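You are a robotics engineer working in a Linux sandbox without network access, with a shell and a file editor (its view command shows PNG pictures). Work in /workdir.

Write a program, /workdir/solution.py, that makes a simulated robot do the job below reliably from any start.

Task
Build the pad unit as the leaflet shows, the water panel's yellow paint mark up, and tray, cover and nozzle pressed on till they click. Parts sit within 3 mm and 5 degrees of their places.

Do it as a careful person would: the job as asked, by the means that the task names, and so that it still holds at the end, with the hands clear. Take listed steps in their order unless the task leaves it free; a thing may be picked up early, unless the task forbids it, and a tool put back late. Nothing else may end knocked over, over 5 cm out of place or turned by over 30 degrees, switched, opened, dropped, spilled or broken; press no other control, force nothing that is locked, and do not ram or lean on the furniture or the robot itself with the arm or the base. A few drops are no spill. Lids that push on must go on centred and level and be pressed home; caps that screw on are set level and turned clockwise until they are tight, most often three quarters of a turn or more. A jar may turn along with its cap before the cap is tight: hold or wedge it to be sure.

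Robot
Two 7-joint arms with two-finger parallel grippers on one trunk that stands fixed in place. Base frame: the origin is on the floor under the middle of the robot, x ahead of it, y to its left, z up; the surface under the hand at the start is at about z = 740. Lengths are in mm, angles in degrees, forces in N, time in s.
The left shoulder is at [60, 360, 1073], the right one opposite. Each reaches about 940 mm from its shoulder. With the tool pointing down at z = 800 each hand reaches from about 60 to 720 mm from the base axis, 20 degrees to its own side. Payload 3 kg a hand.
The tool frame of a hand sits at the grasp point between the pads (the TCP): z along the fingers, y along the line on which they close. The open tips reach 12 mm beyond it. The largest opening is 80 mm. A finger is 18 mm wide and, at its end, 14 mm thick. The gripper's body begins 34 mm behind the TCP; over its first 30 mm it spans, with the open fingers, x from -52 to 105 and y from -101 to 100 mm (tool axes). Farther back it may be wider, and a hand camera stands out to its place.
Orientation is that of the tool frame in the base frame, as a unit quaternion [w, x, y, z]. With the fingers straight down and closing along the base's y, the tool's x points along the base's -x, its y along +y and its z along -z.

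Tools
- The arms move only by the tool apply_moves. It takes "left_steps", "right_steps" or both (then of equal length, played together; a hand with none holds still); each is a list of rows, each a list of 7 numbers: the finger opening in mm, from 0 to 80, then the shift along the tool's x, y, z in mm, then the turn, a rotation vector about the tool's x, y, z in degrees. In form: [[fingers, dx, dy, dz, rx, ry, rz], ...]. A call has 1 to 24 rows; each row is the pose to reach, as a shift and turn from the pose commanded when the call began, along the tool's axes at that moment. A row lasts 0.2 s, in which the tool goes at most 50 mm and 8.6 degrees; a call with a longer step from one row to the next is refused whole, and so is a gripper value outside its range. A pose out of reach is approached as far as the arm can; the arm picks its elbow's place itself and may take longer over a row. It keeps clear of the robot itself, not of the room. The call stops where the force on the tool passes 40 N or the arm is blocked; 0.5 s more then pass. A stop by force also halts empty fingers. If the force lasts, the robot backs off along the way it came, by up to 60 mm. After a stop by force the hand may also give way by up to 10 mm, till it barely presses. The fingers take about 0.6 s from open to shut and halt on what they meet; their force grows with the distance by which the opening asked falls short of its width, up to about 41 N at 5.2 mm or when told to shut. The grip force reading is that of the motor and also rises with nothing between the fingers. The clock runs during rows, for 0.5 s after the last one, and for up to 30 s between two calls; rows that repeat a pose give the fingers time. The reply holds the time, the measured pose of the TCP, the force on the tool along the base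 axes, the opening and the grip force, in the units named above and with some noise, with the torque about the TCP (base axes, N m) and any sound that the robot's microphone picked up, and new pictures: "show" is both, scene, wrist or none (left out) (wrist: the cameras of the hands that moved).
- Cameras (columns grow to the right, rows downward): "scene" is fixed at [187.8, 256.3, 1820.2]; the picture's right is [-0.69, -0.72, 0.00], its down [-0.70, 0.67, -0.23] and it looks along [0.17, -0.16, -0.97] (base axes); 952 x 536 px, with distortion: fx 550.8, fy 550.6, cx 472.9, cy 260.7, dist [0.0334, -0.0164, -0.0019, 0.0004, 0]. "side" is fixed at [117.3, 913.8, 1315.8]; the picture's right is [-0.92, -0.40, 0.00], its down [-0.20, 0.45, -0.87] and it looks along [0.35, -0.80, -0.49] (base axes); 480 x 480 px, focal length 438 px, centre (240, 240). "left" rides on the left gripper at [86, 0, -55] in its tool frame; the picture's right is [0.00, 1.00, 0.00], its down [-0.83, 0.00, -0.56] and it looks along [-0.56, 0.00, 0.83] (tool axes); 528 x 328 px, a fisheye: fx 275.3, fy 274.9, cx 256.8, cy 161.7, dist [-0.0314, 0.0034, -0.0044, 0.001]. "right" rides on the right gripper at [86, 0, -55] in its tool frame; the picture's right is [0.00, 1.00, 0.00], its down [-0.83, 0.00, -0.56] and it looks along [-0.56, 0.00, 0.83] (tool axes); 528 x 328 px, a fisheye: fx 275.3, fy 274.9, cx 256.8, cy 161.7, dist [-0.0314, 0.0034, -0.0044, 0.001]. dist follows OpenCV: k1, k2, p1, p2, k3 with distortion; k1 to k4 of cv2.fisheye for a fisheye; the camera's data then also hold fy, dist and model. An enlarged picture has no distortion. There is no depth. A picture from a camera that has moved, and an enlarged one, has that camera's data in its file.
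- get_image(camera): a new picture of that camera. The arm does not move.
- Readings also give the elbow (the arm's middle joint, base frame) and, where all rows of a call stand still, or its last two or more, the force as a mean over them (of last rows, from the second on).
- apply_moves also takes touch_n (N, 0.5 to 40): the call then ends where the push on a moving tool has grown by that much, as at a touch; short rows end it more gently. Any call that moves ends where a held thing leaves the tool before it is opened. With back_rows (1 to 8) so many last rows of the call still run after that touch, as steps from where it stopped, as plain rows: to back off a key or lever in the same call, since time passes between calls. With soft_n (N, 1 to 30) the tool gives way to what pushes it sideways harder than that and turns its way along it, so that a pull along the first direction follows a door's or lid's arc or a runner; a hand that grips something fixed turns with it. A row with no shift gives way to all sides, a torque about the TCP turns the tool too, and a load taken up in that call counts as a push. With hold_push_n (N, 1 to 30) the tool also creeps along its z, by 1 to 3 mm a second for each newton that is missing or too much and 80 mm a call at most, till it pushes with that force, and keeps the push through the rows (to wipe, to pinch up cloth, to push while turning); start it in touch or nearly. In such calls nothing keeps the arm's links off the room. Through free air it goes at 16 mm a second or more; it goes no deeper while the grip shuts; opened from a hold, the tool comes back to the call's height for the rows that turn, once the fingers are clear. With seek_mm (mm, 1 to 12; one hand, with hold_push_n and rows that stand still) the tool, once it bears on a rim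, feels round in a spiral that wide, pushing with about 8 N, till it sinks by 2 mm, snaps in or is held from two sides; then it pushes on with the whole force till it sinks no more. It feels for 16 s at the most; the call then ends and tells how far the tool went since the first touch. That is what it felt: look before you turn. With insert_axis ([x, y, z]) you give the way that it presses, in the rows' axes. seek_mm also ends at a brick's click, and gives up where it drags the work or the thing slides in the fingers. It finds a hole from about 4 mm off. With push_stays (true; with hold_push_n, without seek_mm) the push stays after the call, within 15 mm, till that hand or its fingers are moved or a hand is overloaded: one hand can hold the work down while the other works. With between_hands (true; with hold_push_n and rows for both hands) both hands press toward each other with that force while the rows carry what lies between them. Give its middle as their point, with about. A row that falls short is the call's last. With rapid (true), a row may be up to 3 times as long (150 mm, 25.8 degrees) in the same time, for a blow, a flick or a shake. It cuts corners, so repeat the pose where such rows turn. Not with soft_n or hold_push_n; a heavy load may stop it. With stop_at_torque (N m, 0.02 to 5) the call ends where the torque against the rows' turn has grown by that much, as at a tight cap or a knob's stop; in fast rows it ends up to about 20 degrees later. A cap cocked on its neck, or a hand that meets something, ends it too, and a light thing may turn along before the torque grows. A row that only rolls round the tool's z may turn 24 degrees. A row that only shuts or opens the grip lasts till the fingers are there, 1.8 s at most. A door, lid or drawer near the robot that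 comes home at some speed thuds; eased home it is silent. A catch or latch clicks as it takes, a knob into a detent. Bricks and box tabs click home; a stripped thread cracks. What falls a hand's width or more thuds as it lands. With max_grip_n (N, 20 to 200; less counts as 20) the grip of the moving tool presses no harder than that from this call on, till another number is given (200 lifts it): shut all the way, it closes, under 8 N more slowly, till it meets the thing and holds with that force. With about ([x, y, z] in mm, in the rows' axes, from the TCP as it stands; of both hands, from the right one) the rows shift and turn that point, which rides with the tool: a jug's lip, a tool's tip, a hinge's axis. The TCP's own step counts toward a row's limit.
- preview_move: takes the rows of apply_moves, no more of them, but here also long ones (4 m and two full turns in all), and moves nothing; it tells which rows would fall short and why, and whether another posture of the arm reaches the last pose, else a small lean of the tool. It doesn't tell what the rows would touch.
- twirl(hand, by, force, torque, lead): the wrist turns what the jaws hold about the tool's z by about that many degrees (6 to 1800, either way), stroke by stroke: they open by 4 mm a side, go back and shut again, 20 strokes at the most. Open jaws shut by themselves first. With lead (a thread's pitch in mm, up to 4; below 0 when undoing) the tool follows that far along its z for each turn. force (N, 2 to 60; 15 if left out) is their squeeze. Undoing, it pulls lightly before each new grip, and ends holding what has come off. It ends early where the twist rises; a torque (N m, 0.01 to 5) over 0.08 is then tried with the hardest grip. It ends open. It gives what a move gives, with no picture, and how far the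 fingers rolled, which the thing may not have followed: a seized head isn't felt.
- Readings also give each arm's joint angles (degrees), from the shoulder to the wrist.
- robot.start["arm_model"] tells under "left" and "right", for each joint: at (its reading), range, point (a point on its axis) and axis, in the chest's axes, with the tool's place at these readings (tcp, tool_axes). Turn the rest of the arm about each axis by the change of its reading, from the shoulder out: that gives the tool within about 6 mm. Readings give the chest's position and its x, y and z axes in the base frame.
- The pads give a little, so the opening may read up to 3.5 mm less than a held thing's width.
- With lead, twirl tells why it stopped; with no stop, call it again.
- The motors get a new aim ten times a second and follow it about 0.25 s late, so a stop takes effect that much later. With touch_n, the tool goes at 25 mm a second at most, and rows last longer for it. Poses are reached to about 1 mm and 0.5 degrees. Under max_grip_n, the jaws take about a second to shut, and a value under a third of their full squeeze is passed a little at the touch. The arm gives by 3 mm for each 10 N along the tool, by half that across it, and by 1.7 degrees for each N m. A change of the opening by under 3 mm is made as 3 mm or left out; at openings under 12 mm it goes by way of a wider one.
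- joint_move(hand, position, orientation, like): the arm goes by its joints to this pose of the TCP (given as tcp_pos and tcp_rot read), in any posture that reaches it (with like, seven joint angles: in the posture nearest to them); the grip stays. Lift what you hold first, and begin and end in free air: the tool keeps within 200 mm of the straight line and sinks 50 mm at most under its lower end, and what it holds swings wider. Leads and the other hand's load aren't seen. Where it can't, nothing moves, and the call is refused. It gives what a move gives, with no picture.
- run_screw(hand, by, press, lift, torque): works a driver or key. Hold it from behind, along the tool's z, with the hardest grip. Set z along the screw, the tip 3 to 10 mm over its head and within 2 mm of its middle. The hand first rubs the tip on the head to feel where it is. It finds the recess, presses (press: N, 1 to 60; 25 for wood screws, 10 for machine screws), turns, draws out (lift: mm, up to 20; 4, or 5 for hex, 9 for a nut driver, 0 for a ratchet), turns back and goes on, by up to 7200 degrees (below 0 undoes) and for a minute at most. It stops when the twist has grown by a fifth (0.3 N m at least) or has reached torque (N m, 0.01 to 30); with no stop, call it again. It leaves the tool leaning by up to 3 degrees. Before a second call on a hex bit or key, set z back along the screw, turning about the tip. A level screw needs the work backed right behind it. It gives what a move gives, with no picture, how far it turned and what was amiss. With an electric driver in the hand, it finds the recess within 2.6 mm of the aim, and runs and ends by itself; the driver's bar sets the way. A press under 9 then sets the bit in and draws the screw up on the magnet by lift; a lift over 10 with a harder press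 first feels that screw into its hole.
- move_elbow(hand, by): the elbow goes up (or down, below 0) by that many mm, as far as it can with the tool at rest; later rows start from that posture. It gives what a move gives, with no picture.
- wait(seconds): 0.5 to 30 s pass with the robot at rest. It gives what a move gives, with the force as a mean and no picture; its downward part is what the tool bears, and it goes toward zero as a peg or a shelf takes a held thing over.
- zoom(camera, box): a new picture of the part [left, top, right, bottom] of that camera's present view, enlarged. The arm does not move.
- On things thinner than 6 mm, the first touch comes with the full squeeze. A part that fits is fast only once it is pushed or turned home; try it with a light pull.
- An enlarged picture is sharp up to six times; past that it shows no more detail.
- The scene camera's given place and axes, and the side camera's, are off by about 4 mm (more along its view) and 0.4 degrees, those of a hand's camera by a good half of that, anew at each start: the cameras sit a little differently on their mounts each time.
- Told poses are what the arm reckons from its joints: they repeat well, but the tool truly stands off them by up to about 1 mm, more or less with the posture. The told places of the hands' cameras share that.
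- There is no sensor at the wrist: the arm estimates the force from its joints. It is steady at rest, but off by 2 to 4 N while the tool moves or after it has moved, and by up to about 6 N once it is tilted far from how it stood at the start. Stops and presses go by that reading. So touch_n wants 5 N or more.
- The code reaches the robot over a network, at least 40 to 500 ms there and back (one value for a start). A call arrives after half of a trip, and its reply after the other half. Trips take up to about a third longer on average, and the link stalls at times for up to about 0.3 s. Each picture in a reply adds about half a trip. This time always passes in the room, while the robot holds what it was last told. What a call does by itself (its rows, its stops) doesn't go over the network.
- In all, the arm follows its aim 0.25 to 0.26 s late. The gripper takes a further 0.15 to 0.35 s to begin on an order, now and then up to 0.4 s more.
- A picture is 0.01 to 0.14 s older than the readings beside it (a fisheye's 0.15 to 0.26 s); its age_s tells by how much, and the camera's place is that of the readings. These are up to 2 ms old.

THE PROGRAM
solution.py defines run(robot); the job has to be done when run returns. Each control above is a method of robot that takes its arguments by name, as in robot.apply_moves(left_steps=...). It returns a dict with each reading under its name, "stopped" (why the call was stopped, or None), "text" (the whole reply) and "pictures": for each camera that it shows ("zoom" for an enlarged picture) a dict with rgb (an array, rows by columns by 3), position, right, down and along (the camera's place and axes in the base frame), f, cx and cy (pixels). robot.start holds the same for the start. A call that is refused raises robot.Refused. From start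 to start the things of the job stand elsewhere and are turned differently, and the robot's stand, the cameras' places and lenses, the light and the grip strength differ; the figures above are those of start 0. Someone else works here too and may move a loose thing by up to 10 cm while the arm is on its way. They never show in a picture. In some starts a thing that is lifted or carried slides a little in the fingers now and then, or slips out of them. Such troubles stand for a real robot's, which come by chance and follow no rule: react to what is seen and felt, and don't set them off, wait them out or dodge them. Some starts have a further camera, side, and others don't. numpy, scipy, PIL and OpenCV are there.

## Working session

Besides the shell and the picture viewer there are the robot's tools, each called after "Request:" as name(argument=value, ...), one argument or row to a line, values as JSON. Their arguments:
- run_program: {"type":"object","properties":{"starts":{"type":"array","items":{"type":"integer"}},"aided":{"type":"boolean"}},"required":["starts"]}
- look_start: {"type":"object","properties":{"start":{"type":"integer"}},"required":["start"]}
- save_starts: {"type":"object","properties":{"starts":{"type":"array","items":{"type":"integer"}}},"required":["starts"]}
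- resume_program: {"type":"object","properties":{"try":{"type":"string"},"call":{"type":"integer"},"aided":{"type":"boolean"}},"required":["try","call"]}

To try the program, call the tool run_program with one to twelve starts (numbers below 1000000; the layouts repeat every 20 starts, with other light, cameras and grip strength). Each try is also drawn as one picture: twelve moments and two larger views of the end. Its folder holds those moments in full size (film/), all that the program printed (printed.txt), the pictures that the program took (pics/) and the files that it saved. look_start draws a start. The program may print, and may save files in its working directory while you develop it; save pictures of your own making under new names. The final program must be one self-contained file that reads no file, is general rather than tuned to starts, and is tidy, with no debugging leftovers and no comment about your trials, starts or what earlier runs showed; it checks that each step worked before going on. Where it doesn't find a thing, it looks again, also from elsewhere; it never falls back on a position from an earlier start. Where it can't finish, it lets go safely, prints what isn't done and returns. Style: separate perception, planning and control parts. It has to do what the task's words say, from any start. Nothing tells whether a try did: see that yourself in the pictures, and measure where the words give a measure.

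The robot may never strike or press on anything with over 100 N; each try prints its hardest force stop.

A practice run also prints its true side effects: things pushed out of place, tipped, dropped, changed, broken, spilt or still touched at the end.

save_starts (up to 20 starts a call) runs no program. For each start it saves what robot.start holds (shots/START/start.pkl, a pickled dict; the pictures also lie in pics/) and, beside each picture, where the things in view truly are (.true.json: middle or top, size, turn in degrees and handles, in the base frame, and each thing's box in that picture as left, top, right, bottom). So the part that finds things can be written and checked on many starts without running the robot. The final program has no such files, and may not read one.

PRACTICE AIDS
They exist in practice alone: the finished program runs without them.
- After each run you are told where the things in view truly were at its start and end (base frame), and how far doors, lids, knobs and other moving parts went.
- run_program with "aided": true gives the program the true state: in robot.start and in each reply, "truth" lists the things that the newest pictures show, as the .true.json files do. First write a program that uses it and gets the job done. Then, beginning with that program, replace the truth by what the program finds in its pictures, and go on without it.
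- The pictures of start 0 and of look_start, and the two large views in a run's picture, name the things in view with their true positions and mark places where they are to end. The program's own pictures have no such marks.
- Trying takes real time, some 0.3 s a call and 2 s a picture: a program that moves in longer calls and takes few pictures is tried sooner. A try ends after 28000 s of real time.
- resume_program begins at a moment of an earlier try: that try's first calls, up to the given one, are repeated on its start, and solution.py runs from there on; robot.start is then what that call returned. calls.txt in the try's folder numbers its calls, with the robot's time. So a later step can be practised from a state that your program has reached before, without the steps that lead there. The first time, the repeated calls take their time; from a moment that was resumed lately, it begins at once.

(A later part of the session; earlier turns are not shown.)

Request:
run_program(
  starts=[40,41,42,43,44,45,46,48,49,50,54,57],
  aided=true,
)

```text
start 40: the program crashed; ended at 20 s after 21 calls; force stops 0; side effects: none; picture: runs/034_start40/film.png
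truly, at the start (base frame, mm): drain strainer middle [353.0, -117.0, 764.0], turned -45.0 degrees; short pad frame middle [429.0, 407.0, 780.0], turned -90.0 degrees; small water panel middle [430.0, -230.0, 878.0], turned -30.0 degrees; black water tray middle [323.0, 119.0, 777.0], turned 72.0 degrees; splash cover middle [455.0, 407.0, 765.0], turned 0.0 degrees; feed nozzle middle [475.0, -164.0, 762.0], turned -156.0 degrees; drain base middle [490.0, 85.0, 804.0], turned -90.0 degrees; pad leaflet middle [794.0, 247.0, 873.0], turned -97.0 degrees; pad kit board middle [430.0, 130.0, 761.0], turned -90.0 degrees
truly, at the end (base frame, mm): drain strainer middle [353.0, -117.0, 764.0], turned -45.0 degrees; short pad frame middle [429.0, 407.0, 780.0], turned -90.0 degrees; small water panel middle [430.0, -230.0, 878.0], turned -30.0 degrees; black water tray middle [323.0, 119.0, 777.0], turned 72.0 degrees; splash cover middle [455.0, 407.0, 765.0], turned 0.0 degrees; feed nozzle middle [475.0, -164.0, 762.0], turned -156.0 degrees
Traceback (most recent call last):
  File "solution.py", line 2481, in run
    b=np.array((T.get('drain base') or DEV['truth'][BASE][1])['centre'])
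                                       ~~~~~~~~~~~~^^^^^^
KeyError: <<run_path>.Part object at 0x7f5dc8ab6210>

start 41: the program crashed; ended at 19 s after 20 calls; force stops 0; side effects: none; picture: runs/034_start41/film.png
truly, at the start (base frame, mm): drain strainer middle [398.0, -201.0, 764.0], turned -165.0 degrees; short pad frame middle [529.0, 357.0, 780.0], turned -90.0 degrees; small water panel middle [530.0, -280.0, 878.0], turned -35.0 degrees; black water tray middle [474.0, -12.0, 777.0], turned -97.0 degrees; splash cover middle [555.0, 357.0, 765.0], turned 0.0 degrees; feed nozzle middle [471.0, -180.0, 762.0], turned -66.0 degrees; drain base middle [590.0, 35.0, 804.0], turned -90.0 degrees; blue work t-shirt middle [758.0, -458.0, 788.0], its own corners (two of the hem, then the upper outer ends) [[749.0, -365.0, 749.0], [777.0, -469.0, 746.0], [628.0, -378.0, 756.0], [817.0, -389.0, 745.0]], the middle of its top edge [725.0, -567.0, 749.0], 12% lying open; white laundry tote middle [735.0, -466.0, 777.0], turned -180.0 degrees; pad kit board middle [530.0, 80.0, 761.0], turned -90.0 degrees
truly, at the end (base frame, mm): drain strainer middle [398.0, -201.0, 764.0], turned -165.0 degrees; short pad frame middle [529.0, 357.0, 780.0], turned -90.0 degrees; small water panel middle [530.0, -280.0, 878.0], turned -35.0 degrees; black water tray middle [474.0, -12.0, 777.0], turned -97.0 degrees; splash cover middle [555.0, 357.0, 765.0], turned 0.0 degrees; feed nozzle middle [471.0, -180.0, 762.0], turned -66.0 degrees
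Traceback (most recent call last):
  File "solution.py", line 2481, in run
    b=np.array((T.get('drain base') or DEV['truth'][BASE][1])['centre'])
                                       ~~~~~~~~~~~~^^^^^^
KeyError: <<run_path>.Part object at 0x7f16c7136210>

start 42: the program crashed; ended at 21 s after 21 calls; force stops 0; side effects: none; picture: runs/034_start42/film.png
truly, at the start (base frame, mm): drain strainer middle [486.0, -315.0, 764.0], turned 78.0 degrees; short pad frame middle [579.0, 207.0, 780.0], turned -90.0 degrees; small water panel middle [580.0, -430.0, 878.0], turned -37.0 degrees; black water tray middle [448.0, -145.0, 777.0], turned -85.0 degrees; splash cover middle [605.0, 207.0, 765.0], turned 0.0 degrees; feed nozzle middle [565.0, -12.0, 762.0], turned 179.0 degrees; pad leaflet middle [916.0, 32.0, 873.0], turned -81.0 degrees; drain base middle [640.0, -115.0, 804.0], turned -90.0 degrees; pad kit board middle [580.0, -70.0, 761.0], turned -90.0 degrees; red plug middle [674.0, 388.0, 747.0], turned -90.0 degrees; red plug middle [674.0, 412.0, 747.0], turned -90.0 degrees
truly, at the end (base frame, mm): drain strainer middle [486.0, -315.0, 764.0], turned 78.0 degrees; short pad frame middle [579.0, 207.0, 780.0], turned -90.0 degrees; small water panel middle [580.0, -430.0, 878.0], turned -37.0 degrees; black water tray middle [448.0, -145.0, 777.0], turned -85.0 degrees; splash cover middle [605.0, 207.0, 765.0], turned 0.0 degrees; feed nozzle middle [565.0, -12.0, 762.0], turned 179.0 degrees
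Traceback (most recent call last):
  File "solution.py", line 2481, in run
    b=np.array((T.get('drain base') or DEV['truth'][BASE][1])['centre'])
                                       ~~~~~~~~~~~~^^^^^^
KeyError: <<run_path>.Part object at 0x7f0119d4a210>

start 43: the program crashed; ended at 24 s after 20 calls; force stops 0; side effects: none; picture: runs/034_start43/film.png
truly, at the start (base frame, mm): drain strainer middle [491.0, -212.0, 764.0], turned -103.0 degrees; short pad frame middle [529.0, 357.0, 780.0], turned -90.0 degrees; small water panel middle [530.0, -280.0, 878.0], turned -32.0 degrees; black water tray middle [430.0, 35.0, 777.0], turned -90.0 degrees; splash cover middle [555.0, 357.0, 765.0], turned 0.0 degrees; feed nozzle middle [513.0, -92.0, 762.0], turned -69.0 degrees; drain base middle [590.0, 35.0, 804.0], turned -90.0 degrees; pad kit board middle [530.0, 80.0, 761.0], turned -90.0 degrees; blue work t-shirt middle [758.0, -458.0, 788.0], its own corners (two of the hem, then the upper outer ends) [[749.0, -365.0, 749.0], [777.0, -469.0, 746.0], [628.0, -378.0, 756.0], [817.0, -389.0, 745.0]], the middle of its top edge [725.0, -567.0, 749.0], 12% lying open; white laundry tote middle [735.0, -466.0, 777.0], turned -180.0 degrees; pad leaflet middle [861.0, 260.0, 873.0], turned -80.0 degrees
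truly, at the end (base frame, mm): drain strainer middle [491.0, -212.0, 764.0], turned -103.0 degrees; short pad frame middle [529.0, 357.0, 780.0], turned -90.0 degrees; small water panel middle [530.0, -280.0, 878.0], turned -32.0 degrees; black water tray middle [430.0, 35.0, 777.0], turned -90.0 degrees; splash cover middle [555.0, 357.0, 765.0], turned 0.0 degrees; feed nozzle middle [513.0, -92.0, 762.0], turned -69.0 degrees
Traceback (most recent call last):
  File "solution.py", line 2481, in run
    b=np.array((T.get('drain base') or DEV['truth'][BASE][1])['centre'])
                                       ~~~~~~~~~~~~^^^^^^
KeyError: <<run_path>.Part object at 0x7f8f79ac6210>

start 44: the program crashed; ended at 20 s after 21 calls; force stops 0; side effects: none; picture: runs/034_start44/film.png
truly, at the start (base frame, mm): drain strainer middle [528.0, -350.0, 764.0], turned 52.0 degrees; short pad frame middle [479.0, 207.0, 780.0], turned -90.0 degrees; small water panel middle [480.0, -430.0, 878.0], turned -28.0 degrees; black water tray middle [378.0, -150.0, 777.0], turned 97.0 degrees; splash cover middle [505.0, 207.0, 765.0], turned 0.0 degrees; feed nozzle middle [466.0, -132.0, 762.0], turned 87.0 degrees; drain base middle [540.0, -115.0, 804.0], turned -90.0 degrees; pad kit board middle [480.0, -70.0, 761.0], turned -90.0 degrees
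truly, at the end (base frame, mm): drain strainer middle [528.0, -350.0, 764.0], turned 52.0 degrees; short pad frame middle [479.0, 207.0, 780.0], turned -90.0 degrees; small water panel middle [480.0, -430.0, 878.0], turned -28.0 degrees; black water tray middle [378.0, -150.0, 777.0], turned 97.0 degrees; splash cover middle [505.0, 207.0, 765.0], turned 0.0 degrees; feed nozzle middle [466.0, -132.0, 762.0], turned 87.0 degrees
Traceback (most recent call last):
  File "solution.py", line 2481, in run
    b=np.array((T.get('drain base') or DEV['truth'][BASE][1])['centre'])
                                       ~~~~~~~~~~~~^^^^^^
KeyError: <<run_path>.Part object at 0x7fc208a7e210>

start 45: the program crashed; ended at 28 s after 22 calls; force stops 0; side effects: none; picture: runs/034_start45/film.png
truly, at the start (base frame, mm): drain strainer middle [414.0, -208.0, 764.0], turned 7.0 degrees; short pad frame middle [479.0, 307.0, 780.0], turned -90.0 degrees; small water panel middle [480.0, -330.0, 878.0], turned -64.0 degrees; black water tray middle [349.0, -38.0, 777.0], turned 102.0 degrees; splash cover middle [505.0, 307.0, 765.0], turned 0.0 degrees; feed nozzle middle [369.0, -264.0, 762.0], turned -73.0 degrees; drain base middle [540.0, -15.0, 804.0], turned -90.0 degrees; pad kit board middle [480.0, 30.0, 761.0], turned -90.0 degrees; pad leaflet middle [832.0, 147.0, 873.0], turned -99.0 degrees; blue work t-shirt middle [708.0, -508.0, 788.0], its own corners (two of the hem, then the upper outer ends) [[699.0, -415.0, 749.0], [727.0, -518.0, 746.0], [578.0, -427.0, 756.0], [767.0, -439.0, 745.0]], the middle of its top edge [676.0, -617.0, 749.0], 12% lying open; white laundry tote middle [685.0, -516.0, 777.0], turned -180.0 degrees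; red plug middle [574.0, 488.0, 747.0], turned -90.0 degrees
truly, at the end (base frame, mm): drain strainer middle [414.0, -208.0, 764.0], turned 7.0 degrees; short pad frame middle [479.0, 307.0, 780.0], turned -90.0 degrees; small water panel middle [480.0, -330.0, 878.0], turned -64.0 degrees; black water tray middle [349.0, -38.0, 777.0], turned 102.0 degrees; splash cover middle [505.0, 307.0, 765.0], turned 0.0 degrees; feed nozzle middle [369.0, -264.0, 762.0], turned -73.0 degrees
Traceback (most recent call last):
  File "solution.py", line 2481, in run
    b=np.array((T.get('drain base') or DEV['truth'][BASE][1])['centre'])
                                       ~~~~~~~~~~~~^^^^^^
KeyError: <<run_path>.Part object at 0x7f556d0ca210>

start 46: the program crashed; ended at 22 s after 21 calls; force stops 0; side effects: none; picture: runs/034_start46/film.png
truly, at the start (base frame, mm): drain strainer middle [298.0, -209.0, 764.0], turned -23.0 degrees; short pad frame middle [429.0, 357.0, 780.0], turned -90.0 degrees; small water panel middle [430.0, -280.0, 878.0], turned -40.0 degrees; black water tray middle [330.0, 35.0, 777.0], turned -90.0 degrees; splash cover middle [455.0, 357.0, 765.0], turned 0.0 degrees; feed nozzle middle [393.0, -139.0, 762.0], turned 38.0 degrees; pad leaflet middle [725.0, 214.0, 873.0], turned -93.0 degrees; drain base middle [490.0, 35.0, 804.0], turned -90.0 degrees; blue work t-shirt middle [658.0, -458.0, 788.0], its own corners (two of the hem, then the upper outer ends) [[649.0, -365.0, 749.0], [677.0, -469.0, 746.0], [528.0, -378.0, 756.0], [717.0, -389.0, 745.0]], the middle of its top edge [625.0, -567.0, 749.0], 12% lying open; white laundry tote middle [635.0, -466.0, 777.0], turned -180.0 degrees
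truly, at the end (base frame, mm): drain strainer middle [298.0, -209.0, 764.0], turned -23.0 degrees; short pad frame middle [429.0, 357.0, 780.0], turned -90.0 degrees; small water panel middle [430.0, -280.0, 878.0], turned -40.0 degrees; black water tray middle [330.0, 35.0, 777.0], turned -90.0 degrees; splash cover middle [455.0, 357.0, 765.0], turned 0.0 degrees; feed nozzle middle [393.0, -139.0, 762.0], turned 38.0 degrees
Traceback (most recent call last):
  File "solution.py", line 2481, in run
    b=np.array((T.get('drain base') or DEV['truth'][BASE][1])['centre'])
                                       ~~~~~~~~~~~~^^^^^^
KeyError: <<run_path>.Part object at 0x7f1675cce210>

start 48: the program crashed; ended at 32 s after 21 calls; force stops 0; side effects: none; picture: runs/034_start48/film.png
truly, at the start (base frame, mm): drain strainer middle [564.0, -323.0, 764.0], turned 104.0 degrees; short pad frame middle [529.0, 257.0, 780.0], turned -90.0 degrees; small water panel middle [530.0, -380.0, 878.0], turned -34.0 degrees; black water tray middle [430.0, -65.0, 777.0], turned -90.0 degrees; splash cover middle [555.0, 257.0, 765.0], turned 0.0 degrees; feed nozzle middle [473.0, -232.0, 762.0], turned 66.0 degrees; pad kit board middle [530.0, -20.0, 761.0], turned -90.0 degrees; drain base middle [590.0, -65.0, 804.0], turned -90.0 degrees; blue work t-shirt middle [758.0, -558.0, 788.0], its own corners (two of the hem, then the upper outer ends) [[749.0, -464.0, 749.0], [777.0, -568.0, 746.0], [628.0, -477.0, 756.0], [817.0, -489.0, 745.0]], the middle of its top edge [726.0, -667.0, 749.0], 12% lying open; white laundry tote middle [735.0, -566.0, 777.0], turned -180.0 degrees
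truly, at the end (base frame, mm): drain strainer middle [564.0, -323.0, 764.0], turned 104.0 degrees; short pad frame middle [529.0, 257.0, 780.0], turned -90.0 degrees; small water panel middle [530.0, -380.0, 878.0], turned -34.0 degrees; black water tray middle [430.0, -65.0, 777.0], turned -90.0 degrees; splash cover middle [555.0, 257.0, 765.0], turned 0.0 degrees; feed nozzle middle [473.0, -232.0, 762.0], turned 66.0 degrees
Traceback (most recent call last):
  File "solution.py", line 2481, in run
    b=np.array((T.get('drain base') or DEV['truth'][BASE][1])['centre'])
                                       ~~~~~~~~~~~~^^^^^^
KeyError: <<run_path>.Part object at 0x7fe8f1146210>

start 49: the program crashed; ended at 28 s after 27 calls; force stops 0; side effects: none; picture: runs/034_start49/film.png
truly, at the start (base frame, mm): drain strainer middle [468.0, -330.0, 764.0], turned -101.0 degrees; short pad frame middle [429.0, 207.0, 780.0], turned -90.0 degrees; small water panel middle [430.0, -430.0, 878.0], turned -29.0 degrees; black water tray middle [370.0, -82.0, 777.0], turned 95.0 degrees; splash cover middle [455.0, 207.0, 765.0], turned 0.0 degrees; feed nozzle middle [316.0, -275.0, 762.0], turned 12.0 degrees; drain base middle [490.0, -115.0, 804.0], turned -90.0 degrees; pad kit board middle [430.0, -70.0, 761.0], turned -90.0 degrees; pad leaflet middle [800.0, 21.0, 873.0], turned -101.0 degrees; blue work t-shirt middle [658.0, -608.0, 788.0], its own corners (two of the hem, then the upper outer ends) [[649.0, -515.0, 749.0], [677.0, -619.0, 746.0], [528.0, -528.0, 756.0], [717.0, -539.0, 745.0]], the middle of its top edge [625.0, -717.0, 749.0], 12% lying open; white laundry tote middle [635.0, -616.0, 777.0], turned -180.0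 degrees
truly, at the end (base frame, mm): drain strainer middle [468.0, -330.0, 764.0], turned -101.0 degrees; short pad frame middle [429.0, 207.0, 780.0], turned -90.0 degrees; small water panel middle [430.0, -430.0, 878.0], turned -29.0 degrees; black water tray middle [370.0, -82.0, 777.0], turned 95.0 degrees; splash cover middle [455.0, 207.0, 765.0], turned 0.0 degrees; feed nozzle middle [316.0, -275.0, 762.0], turned 12.0 degrees
Traceback (most recent call last):
  File "solution.py", line 2481, in run
    b=np.array((T.get('drain base') or DEV['truth'][BASE][1])['centre'])
                                       ~~~~~~~~~~~~^^^^^^
KeyError: <<run_path>.Part object at 0x7fc7d5346210>

start 50: the program crashed; ended at 26 s after 20 calls; force stops 0; side effects: none; picture: runs/034_start50/film.png
truly, at the start (base frame, mm): drain strainer middle [514.0, -214.0, 764.0], turned 37.0 degrees; short pad frame middle [579.0, 307.0, 780.0], turned -90.0 degrees; small water panel middle [580.0, -330.0, 878.0], turned -32.0 degrees; black water tray middle [480.0, -15.0, 777.0], turned -90.0 degrees; splash cover middle [605.0, 307.0, 765.0], turned 0.0 degrees; feed nozzle middle [600.0, -259.0, 762.0], turned -70.0 degrees; drain base middle [640.0, -15.0, 804.0], turned -90.0 degrees; pad kit board middle [580.0, 30.0, 761.0], turned -90.0 degrees; pad leaflet middle [944.0, 179.0, 873.0], turned -74.0 degrees
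truly, at the end (base frame, mm): drain strainer middle [514.0, -214.0, 764.0], turned 37.0 degrees; short pad frame middle [579.0, 307.0, 780.0], turned -90.0 degrees; small water panel middle [580.0, -330.0, 878.0], turned -32.0 degrees; black water tray middle [480.0, -15.0, 777.0], turned -90.0 degrees; splash cover middle [605.0, 307.0, 765.0], turned 0.0 degrees; feed nozzle middle [600.0, -259.0, 762.0], turned -70.0 degrees
Traceback (most recent call last):
  File "solution.py", line 2481, in run
    b=np.array((T.get('drain base') or DEV['truth'][BASE][1])['centre'])
                                       ~~~~~~~~~~~~^^^^^^
KeyError: <<run_path>.Part object at 0x7f2c176be210>

start 54: the program crashed; ended at 26 s after 21 calls; force stops 0; side effects: none; picture: runs/034_start54/film.png
truly, at the start (base frame, mm): drain strainer middle [501.0, -175.0, 764.0], turned 177.0 degrees; short pad frame middle [529.0, 307.0, 780.0], turned -90.0 degrees; small water panel middle [530.0, -330.0, 878.0], turned -33.0 degrees; black water tray middle [414.0, -68.0, 777.0], turned -85.0 degrees; splash cover middle [555.0, 307.0, 765.0], turned 0.0 degrees; feed nozzle middle [574.0, -202.0, 762.0], turned -98.0 degrees; pad leaflet middle [909.0, 163.0, 873.0], turned -95.0 degrees; drain base middle [590.0, -15.0, 804.0], turned -90.0 degrees; red plug middle [624.0, 488.0, 747.0], turned -90.0 degrees; pad kit board middle [530.0, 30.0, 761.0], turned -90.0 degrees; red plug middle [624.0, 512.0, 747.0], turned -90.0 degrees; yellow plug middle [624.0, 535.0, 747.0], turned -90.0 degrees; red lead middle [781.0, 501.0, 743.0]; yellow plug middle [624.0, 559.0, 747.0], turned -90.0 degrees
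truly, at the end (base frame, mm): drain strainer middle [501.0, -175.0, 764.0], turned 177.0 degrees; short pad frame middle [529.0, 307.0, 780.0], turned -90.0 degrees; small water panel middle [530.0, -330.0, 878.0], turned -33.0 degrees; black water tray middle [414.0, -68.0, 777.0], turned -85.0 degrees; splash cover middle [555.0, 307.0, 765.0], turned 0.0 degrees; feed nozzle middle [574.0, -202.0, 762.0], turned -98.0 degrees
Traceback (most recent call last):
  File "solution.py", line 2481, in run
    b=np.array((T.get('drain base') or DEV['truth'][BASE][1])['centre'])
                                       ~~~~~~~~~~~~^^^^^^
KeyError: <<run_path>.Part object at 0x7f01a02ba210>

start 57: the program crashed; ended at 21 s after 21 calls; force stops 0; side effects: none; picture: runs/034_start57/film.png
truly, at the start (base frame, mm): drain strainer middle [496.0, -321.0, 764.0], turned -108.0 degrees; short pad frame middle [579.0, 207.0, 780.0], turned -90.0 degrees; small water panel middle [580.0, -430.0, 878.0], turned -32.0 degrees; black water tray middle [475.0, -92.0, 777.0], turned -122.0 degrees; splash cover middle [605.0, 207.0, 765.0], turned 0.0 degrees; feed nozzle middle [617.0, -379.0, 762.0], turned -120.0 degrees; pad kit board middle [580.0, -70.0, 761.0], turned -90.0 degrees; drain base middle [640.0, -115.0, 804.0], turned -90.0 degrees
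truly, at the end (base frame, mm): drain strainer middle [496.0, -321.0, 764.0], turned -108.0 degrees; short pad frame middle [579.0, 207.0, 780.0], turned -90.0 degrees; small water panel middle [580.0, -430.0, 878.0], turned -32.0 degrees; black water tray middle [475.0, -92.0, 777.0], turned -122.0 degrees; splash cover middle [605.0, 207.0, 765.0], turned 0.0 degrees; feed nozzle middle [617.0, -379.0, 762.0], turned -120.0 degrees
Traceback (most recent call last):
  File "solution.py", line 2481, in run
    b=np.array((T.get('drain base') or DEV['truth'][BASE][1])['centre'])
                                       ~~~~~~~~~~~~^^^^^^
KeyError: <<run_path>.Part object at 0x7f80690c6210>
```

```bash
cd /workdir && for r in runs/034_*; do echo -n "${r:14} "; grep plot $r/log.txt | awk '{$1="";$2="";$3=""; printf "%s |",$0}' | sed 's/\.0 / /g; s/\. / /g; s/  */ /g'; echo; done; python - <<'E'
import glob,cv2,numpy as np
ims=[]
for r in sorted(glob.glob('/workdir/runs/034_*'))[:12]:
    f=sorted(glob.glob(r+'/pics/*.png'))
    f=[x for x in f if 'zoom' in x][-1]
    im=cv2.imread(f); ims.append(cv2.resize(im,(330,330)))
cv2.imwrite('/workdir/v/m.png',np.vstack([np.hstack(ims[i:i+4]) for i in (0,4,8)]))
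E
```

```text
40  -432 1.00 [44 3 3.] | -288 1.00 [87 4 5.] | -144 1.00 [128 19 6.] | 0 0.99 [140 25 8.] | 144 0.85 [117 23 7.] | 288 0.64 [80 10 5.] |
41  -432 0.99 [34 2 2.] | -288 1.00 [9 2 2.] | -144 1.00 [90 4 5.] | 0 0.99 [137 14 5.] | 144 0.94 [123 25 8.] | 288 0.78 [128 24 5.] |
42  -432 0.93 [32 2 2.] | -288 1.00 [19 2 1.] | -144 1.00 [134 13 5.] | 0 1.00 [135 26 5.] | 144 0.90 [126 19 5.] | 288 0.71 [105 14 5.] |
43  -432 0.99 [35 2 2.] | -288 1.00 [8 1 1.] | -144 1.00 [103 10 5.] | 0 1.00 [132 22 5.] | 144 1.00 [124 23 10.] | 288 1.00 [120 25 4.] |
44  -432 1.00 [43 2 2.] | -288 1.00 [9 2 2.] | -144 1.00 [102 10 5.] | 0 1.00 [116 22 5.] | 144 1.00 [117 17 5.] | 288 1.00 [108 18 5.] |
45  -432 1.00 [36 2 2.] | -288 1.00 [22 2 2.] | -144 1.00 [116 15 5.] | 0 1.00 [120 22 5.] | 144 1.00 [117 18 5.] | 288 1.00 [94 9 5.] |
46  -432 0.91 [26 2 2.] | -288 1.00 [22 2 2.] | -144 1.00 [127 25 5.] | 0 0.97 [132 27 6.] | 144 0.76 [119 19 5.] | 288 0.54 [94 9 5.] |
48  -432 0.82 [36 2 2.] | -288 1.00 [11 2 1.] | -144 1.00 [91 4 5.] | 0 1.00 [132 35 7.] | 144 1.00 [122 28 10.] | 288 1.00 [127 23 5.] |
49  -432 0.82 [46 4 3.] | -288 0.98 [29 3 3.] | -144 1.00 [135 19 6.] | 0 1.00 [130 23 7.] | 144 1.00 [115 23 7.] | 288 1.00 [102 10 5.] |
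50  -432 0.95 [30 2 2.] | -288 1.00 [8 2 2.] | -144 1.00 [122 12 5.] | 0 1.00 [135 19 4.] | 144 1.00 [120 19 4.] | 288 1.00 [120 19 5.] |
54  -432 0.91 [30 2 2.] | -288 1.00 [17 2 2.] | -144 1.00 [115 10 5.] | 0 1.00 [131 16 6.] | 144 0.99 [121 17 5.] | 288 0.99 [93 7 5.] |
57  -432 0.99 [39 3 3.] | -288 1.00 [9 3 2.] | -144 1.00 [90 4 6.] | 0 1.00 [113 20 5.] | 144 1.00 [115 24 10.] | 288 1.00 [122 25 6.] |
```

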